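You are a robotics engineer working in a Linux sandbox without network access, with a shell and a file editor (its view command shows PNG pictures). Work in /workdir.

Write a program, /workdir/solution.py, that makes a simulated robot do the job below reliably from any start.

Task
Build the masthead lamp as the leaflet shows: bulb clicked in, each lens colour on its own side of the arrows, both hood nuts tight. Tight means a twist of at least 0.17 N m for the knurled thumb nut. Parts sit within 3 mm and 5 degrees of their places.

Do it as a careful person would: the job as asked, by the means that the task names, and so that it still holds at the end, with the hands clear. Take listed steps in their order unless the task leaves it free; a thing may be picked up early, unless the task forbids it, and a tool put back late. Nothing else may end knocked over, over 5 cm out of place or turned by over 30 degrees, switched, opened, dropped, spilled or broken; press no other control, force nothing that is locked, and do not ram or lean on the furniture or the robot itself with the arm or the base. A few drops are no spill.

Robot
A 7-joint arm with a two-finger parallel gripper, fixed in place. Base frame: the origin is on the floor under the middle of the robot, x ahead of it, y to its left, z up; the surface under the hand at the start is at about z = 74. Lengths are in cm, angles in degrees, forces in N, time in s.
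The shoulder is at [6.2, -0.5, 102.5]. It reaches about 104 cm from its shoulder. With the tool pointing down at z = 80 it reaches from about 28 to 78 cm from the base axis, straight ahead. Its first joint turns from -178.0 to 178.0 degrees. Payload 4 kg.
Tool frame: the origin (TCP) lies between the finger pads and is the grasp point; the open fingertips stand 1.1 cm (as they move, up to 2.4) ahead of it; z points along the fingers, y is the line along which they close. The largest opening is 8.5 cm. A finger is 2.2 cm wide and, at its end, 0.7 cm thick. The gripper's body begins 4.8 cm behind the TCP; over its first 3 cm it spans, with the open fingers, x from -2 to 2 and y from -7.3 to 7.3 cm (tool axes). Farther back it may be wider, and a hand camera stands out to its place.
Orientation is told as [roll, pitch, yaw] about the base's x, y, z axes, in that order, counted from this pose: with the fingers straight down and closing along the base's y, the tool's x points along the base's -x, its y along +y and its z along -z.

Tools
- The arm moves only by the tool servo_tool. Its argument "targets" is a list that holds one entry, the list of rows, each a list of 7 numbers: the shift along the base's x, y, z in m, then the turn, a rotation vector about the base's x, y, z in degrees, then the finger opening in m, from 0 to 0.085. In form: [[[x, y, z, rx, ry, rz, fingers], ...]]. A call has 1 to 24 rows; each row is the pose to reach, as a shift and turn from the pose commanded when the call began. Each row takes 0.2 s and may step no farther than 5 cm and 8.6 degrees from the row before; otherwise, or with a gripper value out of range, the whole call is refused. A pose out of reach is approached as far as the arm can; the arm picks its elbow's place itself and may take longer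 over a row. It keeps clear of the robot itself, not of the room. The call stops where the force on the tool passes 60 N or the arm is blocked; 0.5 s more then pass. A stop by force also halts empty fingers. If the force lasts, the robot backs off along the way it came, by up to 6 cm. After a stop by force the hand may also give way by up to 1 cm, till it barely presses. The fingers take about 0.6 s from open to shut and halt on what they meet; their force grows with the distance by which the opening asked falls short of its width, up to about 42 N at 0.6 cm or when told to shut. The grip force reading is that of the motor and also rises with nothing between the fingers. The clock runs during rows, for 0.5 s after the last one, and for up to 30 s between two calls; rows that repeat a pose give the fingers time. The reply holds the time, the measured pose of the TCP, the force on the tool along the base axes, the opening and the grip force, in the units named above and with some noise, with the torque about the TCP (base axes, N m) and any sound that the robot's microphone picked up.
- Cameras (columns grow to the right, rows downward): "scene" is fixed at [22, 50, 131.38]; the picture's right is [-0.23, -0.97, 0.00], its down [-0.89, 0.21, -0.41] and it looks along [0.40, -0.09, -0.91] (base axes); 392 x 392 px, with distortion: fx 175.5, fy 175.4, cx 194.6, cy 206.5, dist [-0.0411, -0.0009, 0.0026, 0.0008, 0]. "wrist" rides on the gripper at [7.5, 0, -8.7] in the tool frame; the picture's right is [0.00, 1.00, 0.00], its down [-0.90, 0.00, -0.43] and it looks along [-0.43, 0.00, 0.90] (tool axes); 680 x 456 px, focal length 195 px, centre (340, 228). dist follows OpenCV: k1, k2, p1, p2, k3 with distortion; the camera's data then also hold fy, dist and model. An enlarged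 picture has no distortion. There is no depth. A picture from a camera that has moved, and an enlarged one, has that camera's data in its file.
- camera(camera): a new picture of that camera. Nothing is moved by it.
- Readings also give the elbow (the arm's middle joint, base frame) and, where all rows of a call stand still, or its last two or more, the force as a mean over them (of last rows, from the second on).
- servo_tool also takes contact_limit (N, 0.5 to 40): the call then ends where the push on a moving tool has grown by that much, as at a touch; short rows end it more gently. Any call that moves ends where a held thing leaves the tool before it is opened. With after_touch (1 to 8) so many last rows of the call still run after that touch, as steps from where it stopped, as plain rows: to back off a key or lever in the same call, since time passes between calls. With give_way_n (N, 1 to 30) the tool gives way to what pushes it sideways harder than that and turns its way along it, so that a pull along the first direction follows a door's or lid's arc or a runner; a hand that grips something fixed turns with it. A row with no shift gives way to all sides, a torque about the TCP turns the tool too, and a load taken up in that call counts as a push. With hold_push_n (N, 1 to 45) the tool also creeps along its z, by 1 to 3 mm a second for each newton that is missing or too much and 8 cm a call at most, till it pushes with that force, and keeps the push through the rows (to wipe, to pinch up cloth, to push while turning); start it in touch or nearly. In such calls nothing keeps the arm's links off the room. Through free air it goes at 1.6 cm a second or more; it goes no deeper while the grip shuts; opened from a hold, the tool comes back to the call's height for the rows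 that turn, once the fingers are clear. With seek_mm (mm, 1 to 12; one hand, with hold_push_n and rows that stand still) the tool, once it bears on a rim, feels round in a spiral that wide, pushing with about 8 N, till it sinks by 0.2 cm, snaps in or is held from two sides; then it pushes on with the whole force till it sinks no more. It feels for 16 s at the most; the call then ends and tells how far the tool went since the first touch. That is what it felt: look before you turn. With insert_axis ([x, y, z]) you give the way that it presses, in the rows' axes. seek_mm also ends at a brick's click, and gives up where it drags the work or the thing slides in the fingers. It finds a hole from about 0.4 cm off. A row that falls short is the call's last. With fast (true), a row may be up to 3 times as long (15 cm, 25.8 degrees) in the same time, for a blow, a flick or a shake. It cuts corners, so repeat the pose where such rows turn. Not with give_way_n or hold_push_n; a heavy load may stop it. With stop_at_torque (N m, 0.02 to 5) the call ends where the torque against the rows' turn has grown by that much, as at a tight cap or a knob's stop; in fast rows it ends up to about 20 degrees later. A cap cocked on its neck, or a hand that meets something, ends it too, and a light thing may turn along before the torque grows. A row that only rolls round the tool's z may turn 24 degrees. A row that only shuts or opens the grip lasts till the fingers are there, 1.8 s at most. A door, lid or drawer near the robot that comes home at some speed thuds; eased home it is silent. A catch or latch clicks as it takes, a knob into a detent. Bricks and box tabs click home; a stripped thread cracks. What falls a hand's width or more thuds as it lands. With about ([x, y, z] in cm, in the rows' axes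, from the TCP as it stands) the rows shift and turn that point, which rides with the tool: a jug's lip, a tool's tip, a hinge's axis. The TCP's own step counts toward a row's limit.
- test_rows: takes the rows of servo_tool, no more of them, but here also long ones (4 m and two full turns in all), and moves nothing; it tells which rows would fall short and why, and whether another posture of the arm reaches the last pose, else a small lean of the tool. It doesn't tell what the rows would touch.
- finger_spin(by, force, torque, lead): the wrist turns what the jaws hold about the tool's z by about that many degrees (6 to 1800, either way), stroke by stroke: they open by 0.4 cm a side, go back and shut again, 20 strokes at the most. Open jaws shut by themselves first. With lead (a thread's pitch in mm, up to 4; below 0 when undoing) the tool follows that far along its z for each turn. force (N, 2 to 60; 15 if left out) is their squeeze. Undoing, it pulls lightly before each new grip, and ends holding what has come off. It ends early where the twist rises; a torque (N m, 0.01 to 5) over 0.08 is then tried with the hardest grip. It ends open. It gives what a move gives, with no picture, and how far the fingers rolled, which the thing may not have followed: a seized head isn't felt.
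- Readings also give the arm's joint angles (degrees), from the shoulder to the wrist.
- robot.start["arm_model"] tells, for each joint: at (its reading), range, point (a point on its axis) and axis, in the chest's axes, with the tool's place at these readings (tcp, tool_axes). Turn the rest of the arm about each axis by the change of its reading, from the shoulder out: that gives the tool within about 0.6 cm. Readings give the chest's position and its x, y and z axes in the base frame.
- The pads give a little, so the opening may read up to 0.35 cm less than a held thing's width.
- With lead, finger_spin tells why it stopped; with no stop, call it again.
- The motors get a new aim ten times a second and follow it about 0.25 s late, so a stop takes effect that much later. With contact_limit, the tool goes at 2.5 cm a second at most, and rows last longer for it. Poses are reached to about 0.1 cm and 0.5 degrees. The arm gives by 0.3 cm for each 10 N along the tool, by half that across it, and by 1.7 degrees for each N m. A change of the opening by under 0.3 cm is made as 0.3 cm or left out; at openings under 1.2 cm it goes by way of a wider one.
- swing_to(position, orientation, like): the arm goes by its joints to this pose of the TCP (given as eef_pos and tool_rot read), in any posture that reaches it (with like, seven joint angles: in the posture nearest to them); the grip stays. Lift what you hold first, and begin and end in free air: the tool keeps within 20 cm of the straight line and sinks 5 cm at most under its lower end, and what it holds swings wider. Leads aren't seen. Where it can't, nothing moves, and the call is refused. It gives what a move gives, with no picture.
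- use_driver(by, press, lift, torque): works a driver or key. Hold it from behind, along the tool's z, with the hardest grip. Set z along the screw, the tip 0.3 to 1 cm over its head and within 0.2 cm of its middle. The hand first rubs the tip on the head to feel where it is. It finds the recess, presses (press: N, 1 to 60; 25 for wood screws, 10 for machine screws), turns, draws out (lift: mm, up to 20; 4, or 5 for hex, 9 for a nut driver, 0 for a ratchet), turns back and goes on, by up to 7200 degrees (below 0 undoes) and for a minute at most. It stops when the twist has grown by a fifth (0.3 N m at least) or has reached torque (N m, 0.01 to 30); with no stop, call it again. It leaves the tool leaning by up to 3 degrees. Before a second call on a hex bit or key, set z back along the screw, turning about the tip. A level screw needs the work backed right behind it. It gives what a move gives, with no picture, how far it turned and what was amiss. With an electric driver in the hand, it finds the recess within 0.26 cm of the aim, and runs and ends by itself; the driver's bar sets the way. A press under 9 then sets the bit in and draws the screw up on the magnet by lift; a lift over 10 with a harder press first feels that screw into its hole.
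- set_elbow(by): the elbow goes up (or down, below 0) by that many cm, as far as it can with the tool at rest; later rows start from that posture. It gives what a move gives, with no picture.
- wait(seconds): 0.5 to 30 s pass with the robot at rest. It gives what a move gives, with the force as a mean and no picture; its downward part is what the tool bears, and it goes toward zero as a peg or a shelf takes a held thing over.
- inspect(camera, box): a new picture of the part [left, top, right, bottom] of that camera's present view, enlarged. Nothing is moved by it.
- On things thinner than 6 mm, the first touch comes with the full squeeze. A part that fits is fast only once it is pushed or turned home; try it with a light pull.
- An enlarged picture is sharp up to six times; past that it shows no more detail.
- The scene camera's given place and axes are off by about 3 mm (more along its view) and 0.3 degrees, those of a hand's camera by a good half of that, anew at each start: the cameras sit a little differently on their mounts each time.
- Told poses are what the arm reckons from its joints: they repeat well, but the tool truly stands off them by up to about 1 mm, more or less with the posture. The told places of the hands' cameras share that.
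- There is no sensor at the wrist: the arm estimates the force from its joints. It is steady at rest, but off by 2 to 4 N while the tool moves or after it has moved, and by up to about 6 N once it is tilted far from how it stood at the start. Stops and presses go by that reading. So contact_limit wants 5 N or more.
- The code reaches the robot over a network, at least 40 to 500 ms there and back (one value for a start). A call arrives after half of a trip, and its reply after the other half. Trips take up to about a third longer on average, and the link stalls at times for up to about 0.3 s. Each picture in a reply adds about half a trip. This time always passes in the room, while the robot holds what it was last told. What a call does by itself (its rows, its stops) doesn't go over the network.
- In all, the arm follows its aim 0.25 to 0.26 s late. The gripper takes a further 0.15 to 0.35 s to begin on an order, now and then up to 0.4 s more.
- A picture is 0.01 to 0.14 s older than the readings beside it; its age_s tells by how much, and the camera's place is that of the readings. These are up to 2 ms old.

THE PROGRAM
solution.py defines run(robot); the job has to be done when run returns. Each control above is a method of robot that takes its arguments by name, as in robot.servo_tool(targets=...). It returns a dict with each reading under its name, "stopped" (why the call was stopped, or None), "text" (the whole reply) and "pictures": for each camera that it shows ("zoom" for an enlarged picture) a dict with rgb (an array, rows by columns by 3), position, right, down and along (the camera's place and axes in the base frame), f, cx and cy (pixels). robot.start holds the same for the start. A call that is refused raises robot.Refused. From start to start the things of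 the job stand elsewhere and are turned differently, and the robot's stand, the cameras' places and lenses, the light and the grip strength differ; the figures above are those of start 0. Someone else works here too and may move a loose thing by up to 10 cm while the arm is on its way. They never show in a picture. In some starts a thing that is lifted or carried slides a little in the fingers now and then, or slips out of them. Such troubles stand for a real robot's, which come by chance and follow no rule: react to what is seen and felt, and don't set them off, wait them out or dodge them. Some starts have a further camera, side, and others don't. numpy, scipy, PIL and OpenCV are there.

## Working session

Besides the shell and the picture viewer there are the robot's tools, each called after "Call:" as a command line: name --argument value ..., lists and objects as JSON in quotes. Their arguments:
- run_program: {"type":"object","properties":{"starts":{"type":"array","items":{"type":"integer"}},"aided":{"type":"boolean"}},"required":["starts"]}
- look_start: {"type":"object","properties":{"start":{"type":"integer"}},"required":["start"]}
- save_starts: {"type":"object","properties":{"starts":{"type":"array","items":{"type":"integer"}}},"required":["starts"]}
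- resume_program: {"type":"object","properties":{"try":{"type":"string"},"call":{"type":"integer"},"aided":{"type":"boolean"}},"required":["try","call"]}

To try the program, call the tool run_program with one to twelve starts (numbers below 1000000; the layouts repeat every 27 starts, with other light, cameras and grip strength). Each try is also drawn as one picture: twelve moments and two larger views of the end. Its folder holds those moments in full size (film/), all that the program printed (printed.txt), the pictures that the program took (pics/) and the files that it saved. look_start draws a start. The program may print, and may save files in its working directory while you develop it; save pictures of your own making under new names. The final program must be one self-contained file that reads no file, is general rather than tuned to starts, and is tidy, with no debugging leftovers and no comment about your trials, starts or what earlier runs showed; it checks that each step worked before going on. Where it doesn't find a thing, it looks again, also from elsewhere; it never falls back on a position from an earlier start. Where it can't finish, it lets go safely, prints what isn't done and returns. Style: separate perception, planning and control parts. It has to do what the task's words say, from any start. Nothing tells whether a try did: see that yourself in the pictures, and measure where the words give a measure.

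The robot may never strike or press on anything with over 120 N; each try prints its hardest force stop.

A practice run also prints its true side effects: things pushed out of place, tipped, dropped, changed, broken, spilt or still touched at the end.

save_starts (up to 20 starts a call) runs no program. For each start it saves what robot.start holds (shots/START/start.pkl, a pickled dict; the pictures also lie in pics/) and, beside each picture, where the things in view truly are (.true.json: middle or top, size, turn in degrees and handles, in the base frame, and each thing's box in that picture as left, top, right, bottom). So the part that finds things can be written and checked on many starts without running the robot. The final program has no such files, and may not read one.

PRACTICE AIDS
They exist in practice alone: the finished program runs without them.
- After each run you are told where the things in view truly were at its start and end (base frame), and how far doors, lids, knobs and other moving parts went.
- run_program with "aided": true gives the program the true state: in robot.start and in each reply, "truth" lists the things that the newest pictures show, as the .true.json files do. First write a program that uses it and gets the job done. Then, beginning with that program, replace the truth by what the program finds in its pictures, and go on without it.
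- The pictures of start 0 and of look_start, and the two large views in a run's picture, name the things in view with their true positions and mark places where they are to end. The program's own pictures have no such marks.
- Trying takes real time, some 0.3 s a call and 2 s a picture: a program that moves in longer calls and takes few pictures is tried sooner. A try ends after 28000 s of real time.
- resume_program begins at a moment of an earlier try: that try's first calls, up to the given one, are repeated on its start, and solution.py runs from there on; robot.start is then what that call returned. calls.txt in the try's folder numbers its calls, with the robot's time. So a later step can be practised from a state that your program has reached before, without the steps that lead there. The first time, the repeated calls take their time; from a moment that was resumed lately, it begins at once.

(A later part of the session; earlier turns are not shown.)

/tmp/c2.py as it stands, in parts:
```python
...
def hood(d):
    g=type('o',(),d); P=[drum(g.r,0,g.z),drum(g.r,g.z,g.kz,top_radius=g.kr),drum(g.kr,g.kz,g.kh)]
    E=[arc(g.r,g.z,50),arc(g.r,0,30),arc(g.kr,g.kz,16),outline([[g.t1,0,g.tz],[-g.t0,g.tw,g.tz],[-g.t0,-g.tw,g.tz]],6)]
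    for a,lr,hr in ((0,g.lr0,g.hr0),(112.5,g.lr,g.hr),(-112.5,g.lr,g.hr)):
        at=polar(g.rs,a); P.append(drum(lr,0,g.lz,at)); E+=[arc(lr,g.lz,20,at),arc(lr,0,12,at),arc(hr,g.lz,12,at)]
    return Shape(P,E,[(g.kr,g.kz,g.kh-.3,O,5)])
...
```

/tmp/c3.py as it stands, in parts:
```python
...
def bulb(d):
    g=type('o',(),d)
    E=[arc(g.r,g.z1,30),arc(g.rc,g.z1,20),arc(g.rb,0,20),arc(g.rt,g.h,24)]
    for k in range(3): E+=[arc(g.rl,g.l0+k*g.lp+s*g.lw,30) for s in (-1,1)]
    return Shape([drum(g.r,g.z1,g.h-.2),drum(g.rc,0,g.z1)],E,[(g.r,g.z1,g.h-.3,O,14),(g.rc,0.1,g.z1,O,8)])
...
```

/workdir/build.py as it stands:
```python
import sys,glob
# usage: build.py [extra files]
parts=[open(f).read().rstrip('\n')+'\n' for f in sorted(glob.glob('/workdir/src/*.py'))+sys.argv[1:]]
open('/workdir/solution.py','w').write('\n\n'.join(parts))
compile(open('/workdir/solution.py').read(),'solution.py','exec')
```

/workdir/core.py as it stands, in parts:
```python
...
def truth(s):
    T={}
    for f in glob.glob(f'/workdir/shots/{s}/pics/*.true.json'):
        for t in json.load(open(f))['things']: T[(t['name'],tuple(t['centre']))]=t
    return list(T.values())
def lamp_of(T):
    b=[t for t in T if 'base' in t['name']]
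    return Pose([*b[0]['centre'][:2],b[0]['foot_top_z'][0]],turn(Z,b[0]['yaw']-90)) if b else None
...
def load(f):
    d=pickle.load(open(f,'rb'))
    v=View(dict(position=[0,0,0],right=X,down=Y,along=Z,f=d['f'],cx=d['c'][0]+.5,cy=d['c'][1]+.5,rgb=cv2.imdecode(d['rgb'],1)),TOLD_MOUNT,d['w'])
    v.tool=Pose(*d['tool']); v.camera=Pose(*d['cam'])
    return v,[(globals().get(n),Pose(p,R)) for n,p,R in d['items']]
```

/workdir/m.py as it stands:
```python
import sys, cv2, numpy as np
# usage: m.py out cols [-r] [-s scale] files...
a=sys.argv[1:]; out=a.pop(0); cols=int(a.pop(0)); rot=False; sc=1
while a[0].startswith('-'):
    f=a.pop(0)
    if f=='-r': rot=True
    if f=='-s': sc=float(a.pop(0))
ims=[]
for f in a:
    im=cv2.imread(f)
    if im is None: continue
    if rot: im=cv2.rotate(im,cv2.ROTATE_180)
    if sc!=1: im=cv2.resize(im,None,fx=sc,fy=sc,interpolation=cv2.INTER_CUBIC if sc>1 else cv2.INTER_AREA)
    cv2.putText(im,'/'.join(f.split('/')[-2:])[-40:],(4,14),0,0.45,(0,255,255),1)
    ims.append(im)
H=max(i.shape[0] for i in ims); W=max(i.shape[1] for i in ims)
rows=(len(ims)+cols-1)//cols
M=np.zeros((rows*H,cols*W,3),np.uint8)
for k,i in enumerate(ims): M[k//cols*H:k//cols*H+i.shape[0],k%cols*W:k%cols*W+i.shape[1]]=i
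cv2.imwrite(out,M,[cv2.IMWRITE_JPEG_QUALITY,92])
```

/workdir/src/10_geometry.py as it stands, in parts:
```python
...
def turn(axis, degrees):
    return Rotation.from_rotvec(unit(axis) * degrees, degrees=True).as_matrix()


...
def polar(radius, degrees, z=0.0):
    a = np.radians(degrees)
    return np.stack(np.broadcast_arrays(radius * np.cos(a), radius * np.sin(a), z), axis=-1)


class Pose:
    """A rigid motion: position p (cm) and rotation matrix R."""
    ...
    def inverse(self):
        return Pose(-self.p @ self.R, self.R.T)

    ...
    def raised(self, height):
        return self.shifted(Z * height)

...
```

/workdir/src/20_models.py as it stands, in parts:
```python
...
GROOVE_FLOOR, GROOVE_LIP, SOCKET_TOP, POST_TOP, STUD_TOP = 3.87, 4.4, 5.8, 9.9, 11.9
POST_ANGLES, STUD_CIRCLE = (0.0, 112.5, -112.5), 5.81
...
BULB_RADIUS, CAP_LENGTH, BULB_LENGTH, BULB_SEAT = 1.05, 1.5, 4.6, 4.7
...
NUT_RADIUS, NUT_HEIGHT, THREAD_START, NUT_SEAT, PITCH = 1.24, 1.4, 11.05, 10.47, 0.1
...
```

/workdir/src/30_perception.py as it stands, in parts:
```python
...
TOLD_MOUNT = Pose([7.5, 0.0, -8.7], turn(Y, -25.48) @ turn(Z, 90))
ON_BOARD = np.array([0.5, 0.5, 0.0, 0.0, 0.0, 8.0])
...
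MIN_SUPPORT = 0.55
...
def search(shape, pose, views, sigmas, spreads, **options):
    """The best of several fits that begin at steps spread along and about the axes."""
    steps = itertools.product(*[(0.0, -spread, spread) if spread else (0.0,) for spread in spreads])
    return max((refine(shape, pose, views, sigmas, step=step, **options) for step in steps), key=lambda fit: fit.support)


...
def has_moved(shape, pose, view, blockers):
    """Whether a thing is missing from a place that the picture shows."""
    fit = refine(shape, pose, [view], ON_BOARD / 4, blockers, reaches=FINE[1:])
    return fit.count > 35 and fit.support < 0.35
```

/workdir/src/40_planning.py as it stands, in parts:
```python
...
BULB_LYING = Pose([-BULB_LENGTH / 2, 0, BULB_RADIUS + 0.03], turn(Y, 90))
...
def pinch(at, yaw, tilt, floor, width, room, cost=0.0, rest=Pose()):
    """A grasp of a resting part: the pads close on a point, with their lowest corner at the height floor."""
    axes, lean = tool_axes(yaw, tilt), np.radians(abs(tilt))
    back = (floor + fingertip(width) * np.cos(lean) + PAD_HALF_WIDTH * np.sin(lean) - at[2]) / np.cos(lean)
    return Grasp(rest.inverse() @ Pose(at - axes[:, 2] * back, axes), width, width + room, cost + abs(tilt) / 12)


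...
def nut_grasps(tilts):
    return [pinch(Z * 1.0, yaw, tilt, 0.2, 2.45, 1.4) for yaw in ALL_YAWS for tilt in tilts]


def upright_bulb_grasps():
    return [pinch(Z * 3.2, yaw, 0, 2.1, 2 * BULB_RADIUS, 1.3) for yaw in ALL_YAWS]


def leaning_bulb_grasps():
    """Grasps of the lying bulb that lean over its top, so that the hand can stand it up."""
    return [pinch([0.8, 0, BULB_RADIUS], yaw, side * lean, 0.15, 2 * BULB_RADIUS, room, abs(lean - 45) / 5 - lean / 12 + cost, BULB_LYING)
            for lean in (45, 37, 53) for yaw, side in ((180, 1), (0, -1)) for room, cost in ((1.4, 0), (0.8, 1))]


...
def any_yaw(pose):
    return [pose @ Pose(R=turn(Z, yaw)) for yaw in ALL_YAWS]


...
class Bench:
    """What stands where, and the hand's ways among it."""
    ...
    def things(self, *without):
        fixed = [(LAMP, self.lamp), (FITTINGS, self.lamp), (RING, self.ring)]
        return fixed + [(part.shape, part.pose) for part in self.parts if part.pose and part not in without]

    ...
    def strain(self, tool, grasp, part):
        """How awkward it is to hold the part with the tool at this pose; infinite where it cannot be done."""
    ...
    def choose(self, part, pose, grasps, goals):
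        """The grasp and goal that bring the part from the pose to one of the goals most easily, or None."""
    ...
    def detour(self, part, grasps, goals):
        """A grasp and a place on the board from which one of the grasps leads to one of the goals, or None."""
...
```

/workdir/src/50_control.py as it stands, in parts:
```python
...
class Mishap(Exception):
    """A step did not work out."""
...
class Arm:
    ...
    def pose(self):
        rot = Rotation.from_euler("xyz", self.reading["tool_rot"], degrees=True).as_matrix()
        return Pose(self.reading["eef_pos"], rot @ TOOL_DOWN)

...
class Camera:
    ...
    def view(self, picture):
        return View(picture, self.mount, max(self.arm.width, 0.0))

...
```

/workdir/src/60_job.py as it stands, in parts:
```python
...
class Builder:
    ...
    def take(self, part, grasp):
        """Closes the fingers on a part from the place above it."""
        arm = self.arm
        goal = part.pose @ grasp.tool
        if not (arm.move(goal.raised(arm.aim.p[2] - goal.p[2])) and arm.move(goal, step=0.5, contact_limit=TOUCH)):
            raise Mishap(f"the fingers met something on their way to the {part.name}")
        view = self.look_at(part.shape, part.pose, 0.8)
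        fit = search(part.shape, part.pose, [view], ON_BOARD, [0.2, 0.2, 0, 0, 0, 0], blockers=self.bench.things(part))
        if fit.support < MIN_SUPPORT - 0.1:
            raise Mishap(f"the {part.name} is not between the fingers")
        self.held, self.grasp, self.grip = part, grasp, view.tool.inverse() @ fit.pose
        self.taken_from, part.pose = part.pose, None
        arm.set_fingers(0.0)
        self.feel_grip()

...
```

```bash
cd /workdir && ls runs/019_start0/o0[01]*.jpg | head -14; python3 m.py v/a.jpg 3 -s 0.85 runs/019_start0/o004*.jpg runs/019_start0/o00[789]*.jpg runs/019_start0/o011*.jpg $(ls runs/019_start7/o*take.jpg | sed -n 2p)
```

```text
runs/019_start0/o001_survey.jpg
runs/019_start0/o002_survey.jpg
runs/019_start0/o003_survey.jpg
runs/019_start0/o004_find.jpg
runs/019_start0/o005_has_moved.jpg
runs/019_start0/o006_has_moved.jpg
runs/019_start0/o007_take.jpg
runs/019_start0/o008_find_in_fingers.jpg
runs/019_start0/o009_refit.jpg
runs/019_start0/o010_find_in_fingers.jpg
runs/019_start0/o011_refit.jpg
runs/019_start0/o012_find_in_fingers.jpg
runs/019_start0/o013_refit.jpg
runs/019_start0/o014_find_in_fingers.jpg
```

View /workdir/v/a.jpg

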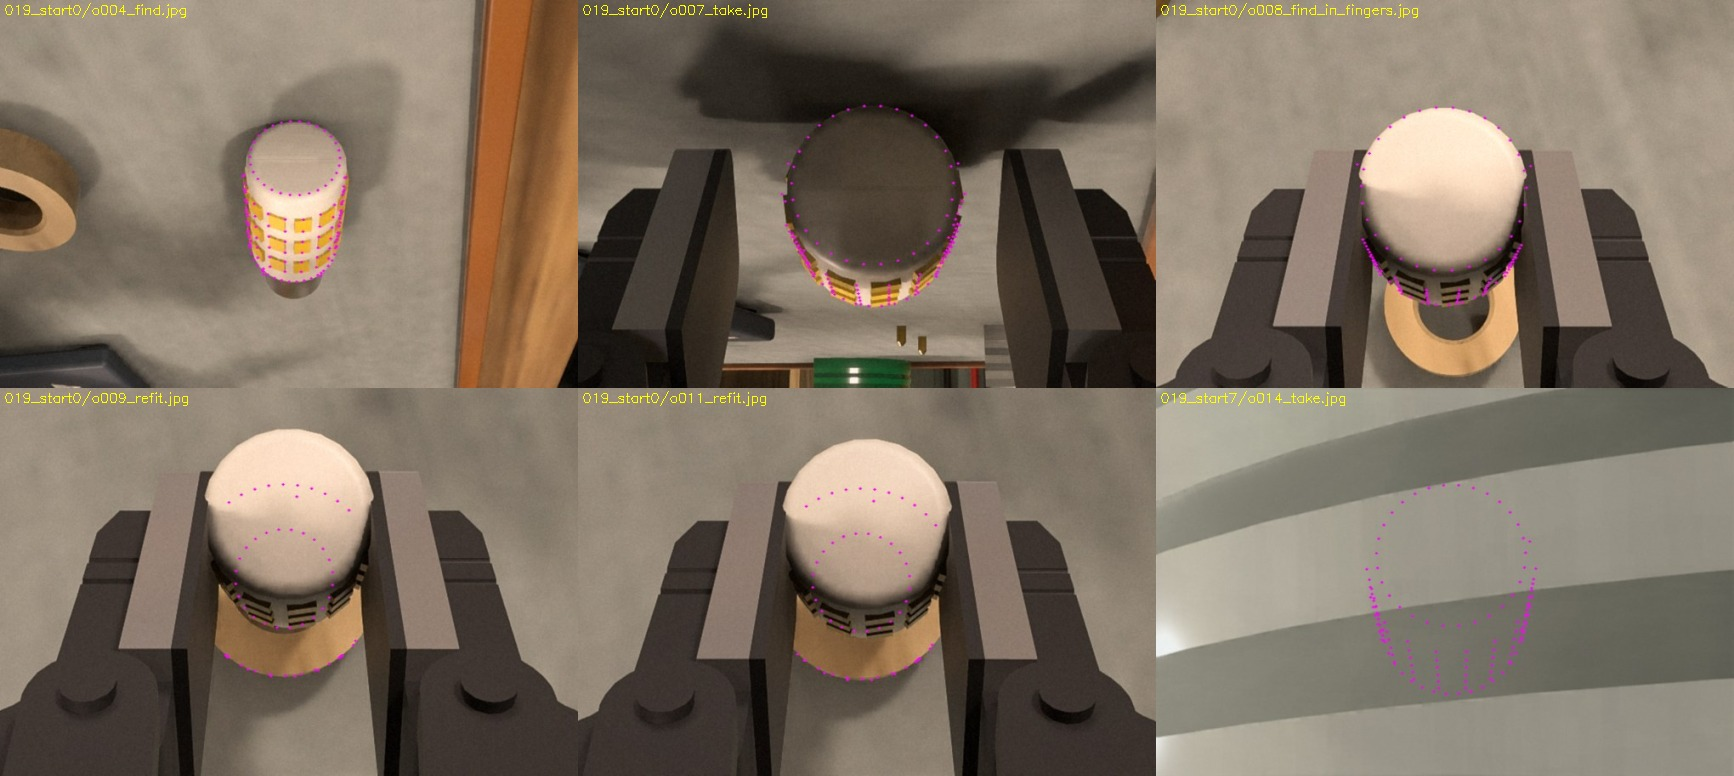

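```bash
cd /workdir && ls runs/019_start0/state*; python3 resume.py 019_start0 22 'a=b.arm; _S["calls"]=37; a.aim=a.pose; a.opening=0.0
p0=a.pose.p
a.follow([a.aim]*2,hold_push_n=8,seek_mm=4,insert_axis=[0,0,-1])
print(a.reading["text"]); print(a.pose.p-p0, turn_vector(a.pose.R@a.aim.R.T))
p0=a.pose.p; a.aim=a.pose
a.move(a.aim.raised(0.5)); print(a.pose.p-p0,a.reading["ft_force"])'
```

```text
runs/019_start0/state022.pkl
runs/019_start0/state053.pkl
runs/019_start0/state062.pkl
runs/019_start0/state093.pkl
runs/019_start0/state102.pkl
runs/019_start0/state104.pkl
runs/019_start0/state141.pkl
runs/019_start0/state150.pkl
runs/019_start0/state183.pkl
runs/019_start0/state192.pkl
runs/019_start0/state233.pkl
runs/019_start0/state242.pkl
runs/019_start0/state275.pkl
```

Call:
resume_program --try "019_start0" --call 37

```text
start 0: the program ran to its end; ended at 100 s after 2 calls; force stops 0; side effects: masthead bulb is still touched; picture: runs/020_start0/film.png
truly, at the start (base frame, cm): red sector lens middle [81.2, 20.8, 78.2], turned 141.0 degrees; green sector lens middle [19.4, 63.4, 78.2], turned -88.0 degrees; white sector lens middle [24.5, 41.7, 78.2], turned -117.0 degrees; lamp hood middle [65.6, 14.6, 76.8], turned -55.0 degrees; masthead bulb middle [47.6, 20.3, 76.3], turned 34.0 degrees; knurled thumb nut middle [31.4, 31.7, 75.9], turned 146.0 degrees; knurled thumb nut middle [17.7, 49.8, 75.9], turned 95.0 degrees; masthead lamp base middle [48.4, 41.4, 81.1], turned -45.0 degrees; lamp work board middle [46.3, 39.3, 75.1], turned -45.0 degrees
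truly, at the end (base frame, cm): red sector lens middle [81.2, 20.8, 78.2], turned 141.0 degrees; green sector lens middle [19.4, 63.4, 78.2], turned -88.0 degrees; white sector lens middle [24.5, 41.7, 78.2], turned -117.0 degrees; lamp hood middle [65.6, 14.6, 76.8], turned -55.0 degrees; masthead bulb middle [53.1, 23.8, 77.6], turned -45.0 degrees; knurled thumb nut middle [31.4, 31.7, 75.9], turned 146.0 degrees; knurled thumb nut middle [17.7, 49.8, 75.9], turned 95.0 degrees; lamp work board middle [46.3, 39.3, 75.1], turned -45.0 degrees; masthead lamp base middle [48.4, 41.4, 81.1], turned -45.0 degrees; masthead lamp leaflet middle [70.0, 60.4, 87.3], turned -39.0 degrees
t: 99.1
eef_pos: [52.21, 25.11, 79.95]
tool_rot: [-1.1, 44.3, 122.2]
ft_force: [11.8, -2.3, 8.6]
mean force: [0.97, 0.8, 8.49]
wrist_torque: [-0.33, -0.37, 0.12]
grip_width: 2.09
grip_force: 41.5
joint angles: [71.0, 60.0, 35.4, 85.1, 15.6, 53.8, -116.0]
elbow: [18.61, 34.41, 123.2]
joints allow a turn about the tool's z of: [110.0, -320.0]
the tool went since the first touch: [-0.45, 0.03, -0.04]
chest position: [0.0, -0.02, 102.49]
chest axes: [[1.0, 0.0, -0.0001], [0.0, 1.0, 0.0001], [0.0001, -0.0001, 1.0]]
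[-0.45  0.04 -0.07] [-0.58 -1.36  2.83]
[-0.09  0.17  0.04] [11.3, 0.2, -0.4]
```

```bash
cd /workdir && cat > sub.py <<'EOF'
def sub(f,a,b):
    f='/workdir/src/'+f if not f.startswith(('/','exp')) else f
    s=open(f).read(); assert s.count(a)==1,(f,a,s.count(a)); open(f,'w').write(s.replace(a,b))
EOF
python3 - <<'EOF'
from sub import sub
sub('60_job.py','''        fit = search(part.shape, part.pose, [view], ON_BOARD, [0.2, 0.2, 0, 0, 0, 0], blockers=self.bench.things(part))
        if fit.support < MIN_SUPPORT - 0.1:
            raise Mishap(f"the {part.name} is not between the fingers")
        self.held, self.grasp, self.grip = part, grasp, view.tool.inverse() @ fit.pose
''','''        if has_moved(part.shape, part.pose, view, self.bench.things(part)):
            raise Mishap(f"the {part.name} is not between the fingers")
        self.held, self.grasp, self.grip = part, grasp, view.tool.inverse() @ part.pose
''')
sub('40_planning.py','''    """Grasps of the lying bulb that lean over its top, so that the hand can stand it up."""
    return [pinch([0.8, 0, BULB_RADIUS], yaw, side * lean, 0.15, 2 * BULB_RADIUS, room, abs(lean - 45) / 5 - lean / 12 + cost, BULB_LYING)
            for lean in (45, 37, 53) for yaw, side in ((180, 1), (0, -1)) for room, cost in ((1.4, 0), (0.8, 1))]''','''    """Grasps of the lying bulb that lean over its top, so that the hand can stand it up; the camera sees its side."""
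    return [pinch([0.8, 0, BULB_RADIUS], 180, lean, 0.15, 2 * BULB_RADIUS, room, abs(lean - 45) / 5 - lean / 12 + cost, BULB_LYING)
            for lean in (45, 37, 53) for room, cost in ((1.4, 0), (0.8, 1))]''')
EOF
cat t6.py | head -50; python3 - <<'EOF'
from core import *
for g in leaning_bulb_grasps()[:1]:
    print((BULB_LYING@g.tool@TOLD_MOUNT).p,(BULB_LYING@g.tool).p,(g.tool@TOLD_MOUNT).p)
EOF
```

```text
from t3 import *
ims=[]
for r in ('009_start19','009_start6','009_start3'):
    d=pickle.load(open(f'runs/{r}/survey.pkl','rb')); ims+=[v['rgb'][:,:,::-1] for v in d['survey']]
grid(ims,3)
[ 3.24 -0.   14.1 ] [ 2.4  -0.    2.65] [-13.02  -0.     5.54]
```

```bash
cd /workdir && cat > t10.py <<'EOF'
from core import *
import re
def scene(s):
    T=truth(s); st=pickle.load(open(f'shots/{s}/start.pkl','rb'))
    L=lamp_of(T)
    if L is None:
        b=[t for t in T if 'board' in t['name']]
        if not b: return None
        R=turn(Z,b[0]['yaw']-90); L=Pose(np.r_[b[0]['centre'][:2],75.2]-R@[3,0,0],R)
    class R_: start=st
    B=Builder(R_); B.bench=Bench(B.model,L,B.parts); k=0
    for t in T:
        c=np.r_[t['centre'][:2],75.2]; n=t['name']; y=t.get('yaw',0)
        if 'lens' in n:
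            p={'red':B.red,'gre':B.green,'whi':B.white}[n[:3]]; p.pose=Pose(c-polar(3.2 if p is B.white else 3.5,y),turn(Z,y))
        elif 'hood' in n: B.hood.pose=Pose(c-polar(0.87,y-90),turn(Z,y-90))
        elif 'bulb' in n: B.bulb.pose=Pose(c,turn(Z,y))@BULB_LYING
        elif 'nut' in n and k<2: B.nuts[k].pose=Pose(c); k+=1
    return B
def plan(B,part,grasps,goals):
    if not part.pose: return '?'
    t0=time.time(); out=''
    r=B.bench.choose(part,part.pose,grasps,goals)
    if not r:
        d=B.bench.detour(part,grasps,goals)
        if not d: return 'NONE!!'
        part.pose=d[1]; out=f'D{d[0].cost:.0f}>'; r=B.bench.choose(part,part.pose,grasps,goals)
    out+=f'{r[0].cost:.1f}/{B.bench.strain(part.pose@r[0].tool,r[0],part):.1f}/{B.bench.strain(r[1]@r[0].tool,r[0],part):.1f}'
    part.pose=r[1]
    return out+(f'({time.time()-t0:.0f}s)' if time.time()-t0>2 else '')
if __name__=='__main__':
  for s in range(27):
    B=scene(s)
    if not B: print(s,'no board'); continue
    L=B.bench.lamp; o=[plan(B,B.bulb,leaning_bulb_grasps(),any_yaw(B.bench.ring)),plan(B,B.bulb,upright_bulb_grasps(),any_yaw(L.raised(BULB_SEAT)))]
    for p,a in((B.red,56.25),(B.green,-56.25),(B.white,180)): o.append(plan(B,p,p.grasps,[L@Pose(Z*GROOVE_FLOOR,turn(Z,a))]))
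    o.append(plan(B,B.hood,B.hood.grasps,[L.raised(POST_TOP)]))
    for n,a in zip(B.nuts,POST_ANGLES[1:]): o.append(plan(B,n,nut_grasps([0]),any_yaw(L@Pose(polar(STUD_CIRCLE,a,THREAD_START)))))
    print(s,' | '.join(o))
EOF
python3 t10.py
```

```text
0 D0>0.0/1.1/0.0 | 0.0/0.0/1.4 | 1.7/0.6/2.5 | 0.0/0.2/2.4 | 0.0/0.1/2.6 | 0.0/0.0/0.1 | 0.0/3.6/1.0 | 0.0/0.0/1.0
1 D0>1.6/1.0/0.2 | 0.0/0.0/1.3 | 0.0/0.0/2.5 | 0.0/0.1/2.4 | 0.0/0.0/2.5 | 0.0/0.1/0.0 | 0.0/0.0/1.1 | 0.0/0.0/1.0
2 no board
3 no board
4 D1>1.6/0.6/0.4 | 0.0/0.0/1.3 | 0.8/0.0/3.4 | 0.8/0.6/2.5 | 0.0/0.1/2.6 | 0.0/0.0/0.2 | 0.0/1.7/1.0 | 0.0/0.0/1.0
5 D0>1.6/3.4/0.4 | 0.0/0.0/1.3 | 0.0/0.0/2.5 | 0.0/0.0/3.6 | 0.0/0.0/2.7 | 0.0/0.0/0.2 | 0.0/0.0/1.0 | 0.0/0.0/1.0
6 D2>1.6/3.1/0.2 | 0.0/0.0/1.3 | 0.0/0.5/2.5 | 0.0/0.1/2.5 | 0.0/0.0/2.5 | 0.0/0.0/0.0 | D1>0.0/0.0/1.0(4s) | 0.0/0.0/1.0
7 no board
8 D1>0.0/0.6/0.0 | 0.0/0.0/1.3 | 0.0/0.0/3.3 | 0.0/0.1/2.5 | 0.0/0.0/2.6 | 0.0/0.0/0.2 | D2>0.0/0.0/1.0(4s) | 0.0/0.0/1.0
9 1.6/0.8/0.4 | 0.0/0.0/1.3 | 0.8/0.0/2.5 | 0.0/0.0/2.4 | 0.0/0.0/2.6 | 0.0/0.0/0.0 | 0.0/0.0/1.0 | 0.0/0.0/1.0
10 D1>0.0/1.2/0.0 | 0.0/0.0/1.3 | 0.0/0.0/2.5 | 0.0/0.0/2.5 | 0.0/0.0/2.6 | 0.0/0.0/0.2 | 0.0/0.0/1.0 | 0.0/0.0/1.0
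11 D0>0.0/1.3/0.0 | 0.0/0.0/1.4 | 0.0/0.6/2.5 | 0.0/0.1/2.4 | 0.0/0.0/2.6 | 0.0/0.1/0.0 | 0.0/0.0/1.0 | 0.0/0.0/1.0
12 D1>1.6/0.7/0.0 | 0.0/0.1/1.3 | 0.0/0.0/3.4 | 0.0/0.1/2.5 | 0.0/0.1/2.7 | 0.0/0.1/0.0 | 0.0/0.0/1.0 | 0.0/0.9/1.0
13 D3>1.6/0.8/2.0 | 0.0/0.0/1.3 | 0.0/0.1/2.5 | 0.0/0.0/3.3 | 0.0/0.0/2.6 | 0.0/0.1/0.2 | 0.0/0.0/1.0 | 0.0/2.9/1.0
14 0.0/2.2/0.0 | 0.0/0.0/1.3 | 0.0/0.9/2.5 | 0.0/0.0/3.5 | 0.0/0.0/2.6 | 0.0/0.0/0.2 | 0.0/0.0/1.0 | 0.0/4.4/1.0
15 no board
16 D0>1.6/1.2/0.2 | 0.0/0.0/1.4 | 0.0/0.3/2.4 | 0.0/0.1/2.5 | 0.0/0.0/2.6 | 0.0/0.1/0.0 | 0.0/0.5/1.0 | 0.0/0.0/1.0
17 D1>0.0/4.3/0.0 | 0.0/0.0/1.3 | 0.0/0.0/2.5 | 0.0/0.0/3.7 | 0.0/0.0/2.7 | 0.0/0.1/0.0 | 0.0/0.0/1.0 | 0.0/0.1/1.0
18 D2>0.0/1.2/0.0(3s) | 0.0/0.0/1.3 | 0.0/0.3/2.4 | 0.0/0.0/2.5 | 0.0/0.0/2.5 | 0.0/0.0/0.1 | 0.0/0.0/1.1 | 0.0/0.0/1.0
19 D1>0.0/1.0/0.0 | 0.0/0.0/1.3 | 0.0/0.6/2.5 | 0.0/0.4/2.5 | 0.0/0.0/2.7 | 0.0/0.0/0.1 | D1>0.0/0.0/1.1(4s) | D1>0.0/0.0/1.0(4s)
20 no board
21 D1>1.6/4.1/0.4 | 0.0/0.0/1.3 | 0.0/0.1/2.4 | 0.0/0.0/2.5 | 0.0/0.0/2.7 | 0.0/0.0/0.1 | ? | ?
22 D0>0.0/0.9/0.0 | 0.0/0.0/1.4 | 0.8/0.6/2.5 | 0.0/0.0/2.4 | 0.0/0.0/2.6 | 0.0/0.0/0.1 | 0.0/0.0/1.0 | 0.0/0.0/1.0
23 0.0/1.2/0.0 | 0.0/0.0/1.3 | 0.0/0.0/2.5 | 0.0/0.0/2.5 | 0.0/0.1/2.5 | 0.0/0.0/0.1 | 0.0/0.0/1.0 | 0.0/0.0/1.0
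24 D1>0.0/0.9/0.0 | 0.0/0.0/1.3(2s) | 0.0/0.0/3.3 | 0.0/0.7/2.4 | 0.0/0.0/2.6 | 0.0/0.1/0.0 | 0.0/0.0/1.0 | 0.0/0.0/1.0
25 D0>0.0/2.5/0.0 | 0.0/0.0/1.3 | 0.0/0.0/3.2 | 0.0/0.0/2.5 | 0.0/0.0/2.7 | 0.0/0.1/0.0 | 0.0/0.0/1.1 | 0.0/0.0/1.0
26 no board
```

```bash
cd /workdir && python3 build.py exp/debug.py
```

```text
(no output)
```

Call:
run_program --starts '[0,7]'

```text
start 0: the program ran to its end; ended at 796 s after 262 calls; force stops 0; side effects: none; picture: runs/021_start0/film.png
truly, at the start (base frame, cm): red sector lens middle [81.2, 20.8, 78.2], turned 141.0 degrees; green sector lens middle [19.4, 63.4, 78.2], turned -88.0 degrees; white sector lens middle [24.5, 41.7, 78.2], turned -117.0 degrees; lamp hood middle [65.6, 14.6, 76.8], turned -55.0 degrees; masthead bulb middle [47.6, 20.3, 76.3], turned 34.0 degrees; knurled thumb nut middle [31.4, 31.7, 75.9], turned 146.0 degrees; knurled thumb nut middle [17.7, 49.8, 75.9], turned 95.0 degrees; masthead lamp base middle [48.4, 41.4, 81.1], turned -45.0 degrees; lamp work board middle [46.3, 39.3, 75.1], turned -45.0 degrees
truly, at the end (base frame, cm): green sector lens middle [45.0, 42.0, 82.2], turned 169.0 degrees; white sector lens middle [50.6, 43.7, 82.2], turned 45.0 degrees; lamp hood middle [47.9, 40.9, 86.8], turned -45.0 degrees; knurled thumb nut middle [53.8, 39.2, 86.4], turned -38.0 degrees; knurled thumb nut middle [46.2, 46.8, 86.4], turned -146.0 degrees; masthead lamp base middle [48.4, 41.4, 81.1], turned -45.0 degrees; lamp work board middle [46.3, 39.3, 75.1], turned -45.0 degrees; masthead lamp leaflet middle [70.0, 60.4, 87.3], turned -39.0 degrees
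59 Trouble: the bulb does not sit in its place.
78 Trouble: the bulb does not sit in its place.
97 Trouble: the bulb does not sit in its place.
The lamp is built.

start 7: the program ran to its end; ended at 845 s after 267 calls; force stops 0; side effects: none; picture: runs/021_start7/film.png
truly, at the start (base frame, cm): red sector lens middle [70.9, 13.4, 78.2], turned -42.0 degrees; green sector lens middle [27.6, 31.0, 78.2], turned 81.0 degrees; white sector lens middle [24.8, 44.6, 78.2], turned -140.0 degrees; lamp hood middle [57.7, 4.2, 76.8], turned 130.0 degrees; masthead bulb middle [32.6, 42.0, 76.2], turned -105.0 degrees; knurled thumb nut middle [19.1, 31.5, 75.9], turned 27.0 degrees; knurled thumb nut middle [14.9, 46.3, 75.9], turned 159.0 degrees
truly, at the end (base frame, cm): green sector lens middle [37.9, 35.0, 82.2], turned 169.0 degrees; white sector lens middle [43.6, 36.6, 82.2], turned 45.0 degrees; lamp hood middle [40.8, 33.7, 86.8], turned -44.0 degrees; knurled thumb nut middle [46.7, 32.1, 86.4], turned 65.0 degrees; knurled thumb nut middle [39.1, 39.7, 86.4], turned 160.0 degrees; masthead lamp base middle [41.4, 34.3, 81.1], turned -45.0 degrees; lamp work board middle [39.2, 32.2, 75.1], turned -45.0 degrees; masthead lamp leaflet middle [60.6, 55.4, 87.3], turned -55.0 degrees
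77 Trouble: the bulb does not sit in its place.
96 Trouble: the bulb does not sit in its place.
The lamp is built.
```

```bash
cd /workdir; ls runs | tail -3
```

```text
020_start0
021_start0
021_start7
```

```bash
cd /workdir && cat > lg.py <<'EOF'
import sys,re
# compact log view
for f in sys.argv[1:]:
    print('==',f)
    for l in open(f'runs/{f}/log.txt'):
        l=l.rstrip()
        if re.search(r"servo_tool \{'contact_limit': 7\}.*\| $|servo_tool \{'contact_limit': 7\}.*\|$|=> True|=> False|\] +(check_grip|release|refit|still_there|neighbours_moved|bring|fetch|insert|feel_towards|confirm|seen_near)\b|> wait",l): continue
        l=l.replace("servo_tool {'contact_limit': 7}",'touch').replace(' tilt 0.0','').replace('out of reach, approached as far as the arm can','oor').replace("'force': 15, ",'').replace('the twist at the wrist rose to the torque asked for','TORQUE')
        print(re.sub(r' +',' ',l)[:170])
EOF
python3 lg.py 021_start0
```

```text
== 021_start0
[0 0s] get_ready
[0 0s] find_bench
[4 10s] lamp [48.54 41.47 75.13]
[4 10s] calibrate_camera
[16 29s] calib [-0.06 0.02 -0.08] 0.78 [48.44 41.37 75.19] -135.02790876638798
[16 29s] survey
[22 40s] find hood ('0.81/398', 'P([ 5.97 31.24 0. ] -10.4)')
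[22 40s] find red lens ('0.87/81', 'P([-8.99 41.24 0. ] -84.4)')
[22 40s] find green lens ('0.77/123', 'P([ 2.57 -38.66 0. ] 47.3)')
[22 40s] find white lens ('0.82/236', 'P([ 13.67 -18.12 0. ] 18.3)')
[22 40s] find bulb ('0.71/488', 'P([15.01 12.07 1.08] 78.2 tilt 90.0)')
[22 40s] find nut ('0.78/347', 'P([18.87 -5.19 0. ] 5.5)')
[22 40s] find nut ('0.75/231', 'P([ 15.78 -27.67 0. ] 2.0)')
[22 40s] fit_bulb
[22 40s] choose -> ['G(tilt 45 cost 0.0 op 3.5)', 'P([ 9. 16. 0.] 120.0)'] 0.3s
[24 55s] find bulb ('0.88/161', 'P([15.05 12.05 1.08] 78.1 tilt 90.0)')
[25 55s] refine HOOD 0.00/0 d(tool) [0. 0. 0.] [0. 0. 0.]
[25 55s] refine NUT 0.74/116 d(tool) [-0.04 -0.03 -0.04] [ 0. -0. -0.]
[25 55s] take bulb G(tilt 45 cost 0.0 op 3.5)
[28 60s] refine BULB 0.87/160 d(tool) [0.02 0. 0.02] [-0.05 0. 0.05]
[33 71s] search BULB 0.87/121 d(tool) [-0.01 -0.01 0.06] [0.03 0.13 0.13]
[36 75s] refine RING 0.93/83 d(tool) [ 0.04 0. -0.04] [-0. 0. -0.]
[37 77s] => -0.03
[38 77s] > touch at [ 9.82 14.64 4.69] F [1.4, 0.3, 1.9] w 2.04 | stopped in row 6: touch
[38 79s] => -0.03
[40 83s] choose -> ['G(tilt 0 cost 0.0 op 3.4)', 'P([0. 0. 4.7] 75.0)'] 1.5s
[43 92s] find bulb ('0.74/131', 'P([ 9.09 15.99 0. ] -30.7)')
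[44 92s] refine HOOD 0.78/191 d(tool) [ 0.01 -0.04 -0. ] [ 0. 0. -0.16]
[44 92s] take bulb G(tilt 0 cost 0.0 op 3.4)
[47 98s] refine BULB 0.83/133 d(tool) [ 0.1 0.01 -0. ] [-0. -0. -0.]
[51 105s] search BULB 0.80/85 d(tool) [ 0.09 -0.06 0.01] [ 0.09 0.38 -0.22]
[54 110s] refine LAMP 0.74/246 d(tool) [-0.01 0. 0. ] [0. 0. 0.04]
[55 112s] => -0.03
[56 114s] => 0.10
[59 118s] search BULB 0.81/130 d(tool) [ 0.09 -0.01 -0.41] [-0.14 0.44 0. ]
[59 118s] => P([-0.06 0.09 5.11] 75.0 tilt 0.5)
[59 118s] MISHAP the bulb does not sit in its place
[59 118s] recover
[60 119s] fit_bulb
[60 119s] choose -> ['G(tilt 0 cost 0.0 op 3.4)', 'P([0. 0. 4.7] 75.0)'] 0.6s
[62 121s] search BULB 0.82/131 d(tool) [-0. 0.01 -0.07] [-0.14 -0.05 -0.01]
[62 121s] => P([-0.04 0.09 5.18] 75.0 tilt 0.5)
[63 121s] refine NUT 0.69/36 d(tool) [-0.1 0.07 -0. ] [-0. 0. 0.]
[63 121s] take bulb G(tilt 0 cost 0.0 op 3.4)
[66 126s] refine BULB 0.73/130 d(tool) [ 0.1 -0.03 0. ] [-0. -0. 0.05]
[70 131s] search BULB 0.84/86 d(tool) [-0.01 0.04 0.27] [ 0.46 -0.96 -0.04]
[73 136s] refine LAMP 0.77/230 d(tool) [-0.03 0.02 -0. ] [-0. -0. 0.02]
[74 138s] => 0.04
[75 138s] > touch at [-0.04 -0.02 9.63] F [0.2, 0.0, 1.1] w 2.09 | stopped in row 6: touch
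[75 140s] => 0.23
[78 144s] search BULB 0.81/135 d(tool) [ 0.08 0.01 -0.38] [-0.11 0.58 0.01]
[78 144s] => P([-0.04 0.09 5.08] 75.0 tilt 0.6)
[78 144s] MISHAP the bulb does not sit in its place
[78 144s] recover
[79 146s] fit_bulb
[79 146s] choose -> ['G(tilt 0 cost 0.0 op 3.4)', 'P([0. 0. 4.7] 75.0)'] 0.6s
[81 147s] search BULB 0.82/130 d(tool) [ 0.2 0.03 -0.53] [-0.14 -2.95 0.01]
[81 147s] => P([-0.05 0.18 5.61] 75.0 tilt 2.4)
[82 147s] refine NUT 0.67/38 d(tool) [-0.1 -0.02 -0. ] [ 0. -0. -0.]
[82 147s] take bulb G(tilt 0 cost 0.0 op 3.4)
[85 152s] refine BULB 0.62/134 d(tool) [-0.04 0. 0. ] [ 0.01 -0. 0.13]
[89 158s] search BULB 0.82/93 d(tool) [-0.13 0. 0.65] [ 0.38 1.25 -0.03]
[92 162s] refine LAMP 0.76/247 d(tool) [-0.01 -0. 0. ] [ 0. -0. 0.06]
[93 164s] => -0.05
[94 164s] > touch at [-0.13 0.14 10.16] F [0.9, 0.9, 2.0] w 2.09 | stopped in row 6: touch
[94 166s] => 0.29
[97 170s] search BULB 0.79/131 d(tool) [ 0.07 0.04 -0.35] [-0.26 0.62 0.01]
[97 170s] => P([-0.01 0.12 5.05] 75.0 tilt 0.7)
[97 170s] MISHAP the bulb does not sit in its place
[97 170s] recover
[98 172s] fit_bulb
[98 172s] choose -> ['G(tilt 0 cost 0.0 op 3.4)', 'P([0. 0. 4.7] 75.0)'] 0.7s
[100 173s] search BULB 0.83/130 d(tool) [ 0.07 0.01 -0.12] [ 0.06 -0.24 -0.01]
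[100 173s] => P([-0.03 0.17 5.17] 75.0 tilt 0.4)
[101 173s] refine NUT 0.69/46 d(tool) [-0.1 -0.02 -0. ] [ 0. -0. -0.]
[101 173s] take bulb G(tilt 0 cost 0.0 op 3.4)
[104 178s] refine BULB 0.74/130 d(tool) [ 0.06 -0.02 0. ] [-0. -0. 0.04]
[108 184s] search BULB 0.81/84 d(tool) [-0.03 0.04 0.23] [ 0.61 -1.29 0.11]
[111 188s] refine LAMP 0.78/230 d(tool) [-0. 0. 0.] [-0. -0. 0.]
[112 191s] => -0.02
[113 191s] > touch at [ 0. -0.08 9.63] F [1.5, 0.5, 0.7] w 2.09 | stopped in row 6: touch
[113 193s] => 0.25
[116 196s] search BULB 0.81/136 d(tool) [ 0.05 0.02 -0.3 ] [0.18 0.69 0.01]
[116 196s] => P([-0.03 0.06 5. ] 75.0 tilt 0.7)
[116 196s] click_bulb_in
[123 205s] > servo_tool {} at [-0.06 0.02 11.7 ] F [-4.2, -3.5, 17.2] w 0.0 | heard: snap
[124 207s] fit_lens red lens 56.25
[124 207s] choose -> ['G(tilt 20 cost 1.7 op 2.4)', 'P([0. 0. 3.87] 56.2)'] 0.6s
[127 214s] find red lens ('0.70/89', 'P([-8.85 41.2 0. ] -88.8)')
[128 214s] refine HOOD 0.72/53 d(tool) [ 0.04 0.02 -0.01] [0.02 0. 0.04]
[128 214s] take red lens G(tilt 20 cost 1.7 op 2.4)
[131 218s] refine SIDE_LENS 0.80/83 d(tool) [ 0.05 0.01 -0.02] [-0.52 0. -1.41]
[136 230s] search SIDE_LENS 0.82/66 d(tool) [0.06 0.02 0.01] [ 0.1 -4.72 -3.31]
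[139 234s] refine LAMP 0.75/277 d(tool) [-0.03 0.03 0.01] [-0.03 0. -0.1 ]
[140 239s] => 0.02
[141 240s] => 0.08
[142 240s] > touch at [ 2.24 3.47 10.21] F [0.3, 0.5, 0.8] w 0.88 | stopped in row 4: touch
[142 242s] => 0.11
[145 246s] search SIDE_LENS 0.83/84 d(tool) [-0.08 0.04 -0.04] [-1.13 -0.44 0.36]
[145 246s] => P([0.13 0.03 3.86] 56.2 tilt 1.3)
[145 246s] fit_lens green lens -56.25
[145 246s] choose -> ['G(tilt 0 cost 0.0 op 2.4)', 'P([0. 0. 3.87] -56.2)'] 0.2s
[148 255s] find green lens ('0.84/90', 'P([ 2.58 -38.67 0. ] 46.5)')
[149 255s] refine NUT 0.80/115 d(tool) [0.11 0.04 0. ] [ 0. -0. 0.]
[149 255s] take green lens G(tilt 0 cost 0.0 op 2.4)
[152 259s] refine SIDE_LENS 0.87/82 d(tool) [ 0. -0.04 -0. ] [-0. 0. -0.36]
[156 268s] search SIDE_LENS 0.86/61 d(tool) [ 0.04 -0.04 0.49] [ 0.02 -0.04 -0.35]
[159 272s] refine LAMP 0.74/273 d(tool) [-0.02 0. 0. ] [ 0. -0. 0.05]
[160 277s] => -0.01
[161 278s] => 0.03
[162 278s] > touch at [ 2.39 -3.45 10.35] F [0.3, -0.1, 0.8] w 0.8 | stopped in row 4: touch
[162 280s] => 0.09
[165 284s] search SIDE_LENS 0.88/80 d(tool) [-0. 0.02 -0.17] [ 0.07 -0.06 0.26]
[165 284s] => P([0.01 0.02 4.04] -56.5 tilt 0.1)
[165 284s] fit_lens white lens 180
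[165 284s] choose -> ['G(tilt 0 cost 0.0 op 2.4)', 'P([0. 0. 3.87] 180.0)'] 0.2s
[167 288s] find white lens ('0.86/67', 'P([ 13.7 -18.14 0. ] 18.1)')
[168 288s] refine NUT 0.00/0 d(tool) [0. 0. 0.] [0. 0. 0.]
[168 288s] refine NUT 0.82/114 d(tool) [ 0.08 -0.05 0. ] [ 0. -0. -0.]
[168 288s] take white lens G(tilt 0 cost 0.0 op 2.4)
[171 292s] refine STERN_LENS 0.84/66 d(tool) [ 0. -0.03 -0. ] [0. 0. 0.03]
[176 303s] search STERN_LENS 0.86/61 d(tool) [ 0.06 -0.05 -0.01] [-0.43 0.38 -0.18]
[179 307s] refine LAMP 0.79/222 d(tool) [-0.03 0.03 0. ] [0. 0. 0.08]
[180 312s] => 0.02
[181 313s] => 0.02
[182 313s] > touch at [-4.14 -0.07 9.88] F [-0.3, -0.5, -0.4] w 0.8 | stopped in row 4: touch
[182 315s] => 0.14
[185 318s] search STERN_LENS 0.86/88 d(tool) [-0.1 0.03 -0.01] [-0.43 -0.41 0.62]
[185 318s] => P([ 0.05 -0.16 3.9 ] 179.4 tilt 0.6)
[185 318s] fit_hood
[185 318s] choose -> ['G(tilt 0 cost 0.0 op 4.4)', 'P([0. 0. 9.9] 0.0)'] 0.1s
[187 322s] find hood ('0.83/185', 'P([ 6. 31.24 0. ] -10.4)')
[187 322s] take hood G(tilt 0 cost 0.0 op 4.4)
[190 326s] refine HOOD 0.83/173 d(tool) [-0. -0.02 -0. ] [ 0. 0. -0.03]
[194 334s] search HOOD 0.81/149 d(tool) [-0.04 0.02 0.1 ] [-0.1 -0.09 -0.04]
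[197 337s] refine LAMP 0.79/93 d(tool) [-0.01 0. -0. ] [-0. 0. 0.07]
[198 338s] => -0.10
[199 338s] > touch at [-0.07 -0.05 13.81] F [0.0, -0.5, -2.0] w 2.76 | stopped in row 9: touch
[199 341s] => 0.01
[202 344s] search HOOD 0.83/170 d(tool) [-0.02 -0.05 -0.01] [ 0.04 -0.14 0.01]
[202 344s] => P([-0.05 -0.02 9.91] -0.0 tilt 0.1)
[202 344s] start_nut nut 112.50
[202 344s] choose -> ['G(tilt 0 cost 0.0 op 3.9)', 'P([-2.22 5.37 11.05] -165.0)'] 0.5s
[205 351s] find nut ('0.85/115', 'P([18.88 -5.21 0. ] -0.0)')
[205 351s] take nut G(tilt 0 cost 0.0 op 3.9)
[208 357s] refine NUT 0.83/114 d(tool) [ 0.03 -0.06 0. ] [ 0. -0. -0.]
[213 367s] search NUT 0.74/82 d(tool) [ 0.11 -0.02 0.12] [-0.29 0.21 0.01]
[216 369s] refine LAMP 0.81/140 d(tool) [-0.04 -0. 0. ] [ 0. -0. -0.04]
[217 371s] => 0.02
[218 371s] > touch at [-2.16 5.3 13.88] F [0.7, -0.4, 0.8] w 2.37 | stopped in row 6: touch
[218 373s] => 0.11
[219 373s] > finger_spin {'by': 360, 'torque': 0.3, 'lead': 1.0} at [-2.17 5.35 13.76] F [-0.1, -1.4, 0.0] w 3.51 | fingers rolled: 360.0 ; strokes: 4
[220 405s] search NUT 0.83/114 d(tool) [0.05 0. 0.03] [0.29 0.15 0.02]
[220 405s] => P([-2.23 5.41 11.02] -165.0 tilt 0.3)
[220 405s] tighten nut
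[222 406s] > finger_spin {'by': 720, 'torque': 0.3, 'lead': 1.0} at [-2.19 5.29 13.6 ] F [0.2, -0.6, 0.7] w 3.51 | fingers rolled: 720.0 ; strokes: 6
[223 465s] search NUT 0.82/114 d(tool) [0.02 0.01 0.1 ] [-0.1 -0.24 0.03]
[223 465s] => P([-2.23 5.43 10.82] -165.0 tilt 0.2)
[225 466s] > finger_spin {'by': 720, 'torque': 0.3, 'lead': 1.0} at [-2.19 5.3 13.32] F [-0.7, -0.6, -0.3] w 3.51 | fingers rolled: 720.0 ; strokes: 6
[226 524s] search NUT 0.81/114 d(tool) [-0. -0.02 0.09] [-0.31 0.18 0.02]
[226 524s] => P([-2.24 5.43 10.63] -165.1 tilt 0.1)
[228 525s] > finger_spin {'by': 720, 'torque': 0.3, 'lead': 1.0} at [-2.21 5.33 13.51] F [0.1, 0.0, -0.2] w 3.51 | fingers rolled: 355.0 ; strokes: 5 ; stopped: TORQUE
[229 566s] search NUT 0.84/114 d(tool) [ 0.03 -0.03 0.05] [-0.05 0.24 -0. ]
[229 566s] => P([-2.28 5.42 10.53] -165.1 tilt 0.3)
[231 567s] > finger_spin {'by': 720, 'torque': 0.3, 'lead': 1.0} at [-2.22 5.37 13.52] F [0.2, 0.4, 0.4] w 3.51 | fingers rolled: 2.0 ; strokes: 2 ; stopped: TORQUE
[232 578s] search NUT 0.85/114 d(tool) [-0.02 -0.01 -0.02] [-0.08 -0.03 0.01]
[232 578s] => P([-2.28 5.4 10.55] -165.1 tilt 0.3)
[232 578s] start_nut nut -112.50
[232 578s] choose -> ['G(tilt 0 cost 0.0 op 3.9)', 'P([-2.22 -5.37 11.05] 30.0)'] 1.4s
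[235 585s] find nut ('0.84/115', 'P([ 15.85 -27.74 0. ] 0.0)')
[235 585s] take nut G(tilt 0 cost 0.0 op 3.9)
[238 590s] refine NUT 0.85/115 d(tool) [0.01 0.04 0. ] [ 0. -0. -0.]
[242 597s] search NUT 0.73/77 d(tool) [ 0.08 -0.03 0.2 ] [-0.2 0.28 -0.03]
[245 600s] refine LAMP 0.70/137 d(tool) [ 0.01 -0.01 -0. ] [-0. -0. -0.05]
[246 601s] => 0.04
[247 603s] => 0.10
[248 603s] > finger_spin {'by': 360, 'torque': 0.3, 'lead': 1.0} at [-2.29 -5.49 13.82] F [-0.4, -0.7, -0.6] w 3.51 | fingers rolled: 360.0 ; strokes: 3
[249 626s] search NUT 0.80/115 d(tool) [ 0.06 -0.02 0.05] [ 0.04 -0.61 -0.02]
[249 626s] => P([-2.22 -5.31 11. ] 30.0 tilt 0.6)
[249 626s] tighten nut
[251 627s] > finger_spin {'by': 720, 'torque': 0.3, 'lead': 1.0} at [-2.2 -5.37 13.49] F [1.0, 0.9, -0.1] w 3.51 | fingers rolled: 720.0 ; strokes: 5
[252 684s] search NUT 0.80/115 d(tool) [-0.01 0.02 0.1 ] [ 0.07 -0.17 -0. ]
[252 684s] => P([-2.2 -5.34 10.8 ] 30.0 tilt 0.8)
[254 685s] > finger_spin {'by': 720, 'torque': 0.3, 'lead': 1.0} at [-2.22 -5.35 13.38] F [-0.6, 0.4, 0.9] w 3.51 | fingers rolled: 720.0 ; strokes: 5
[255 742s] search NUT 0.82/115 d(tool) [-0. 0.02 0.11] [-0.31 -0.1 -0.02]
[255 742s] => P([-2.18 -5.35 10.59] 30.0 tilt 0.9)
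[257 744s] > finger_spin {'by': 720, 'torque': 0.3, 'lead': 1.0} at [-2.17 -5.42 13.36] F [0.4, -1.0, -0.1] w 3.51 | fingers rolled: 242.0 ; strokes: 4 ; stopped: TORQUE
[258 780s] search NUT 0.82/114 d(tool) [ 0.08 -0.06 0.05] [-0.44 0.2 0.01]
[258 780s] => P([-2.28 -5.36 10.51] 30.0 tilt 0.5)
[260 782s] > finger_spin {'by': 720, 'torque': 0.3, 'lead': 1.0} at [-2.34 -5.33 13.51] F [-0.9, 0.1, 0.4] w 3.51 | fingers rolled: 2.0 ; strokes: 2 ; stopped: TORQUE
[261 793s] search NUT 0.82/114 d(tool) [-0. 0.03 -0.01] [-0.21 -0.28 0.01]
[261 793s] => P([-2.26 -5.34 10.51] 30.0 tilt 0.4)
[261 793s] withdraw
```

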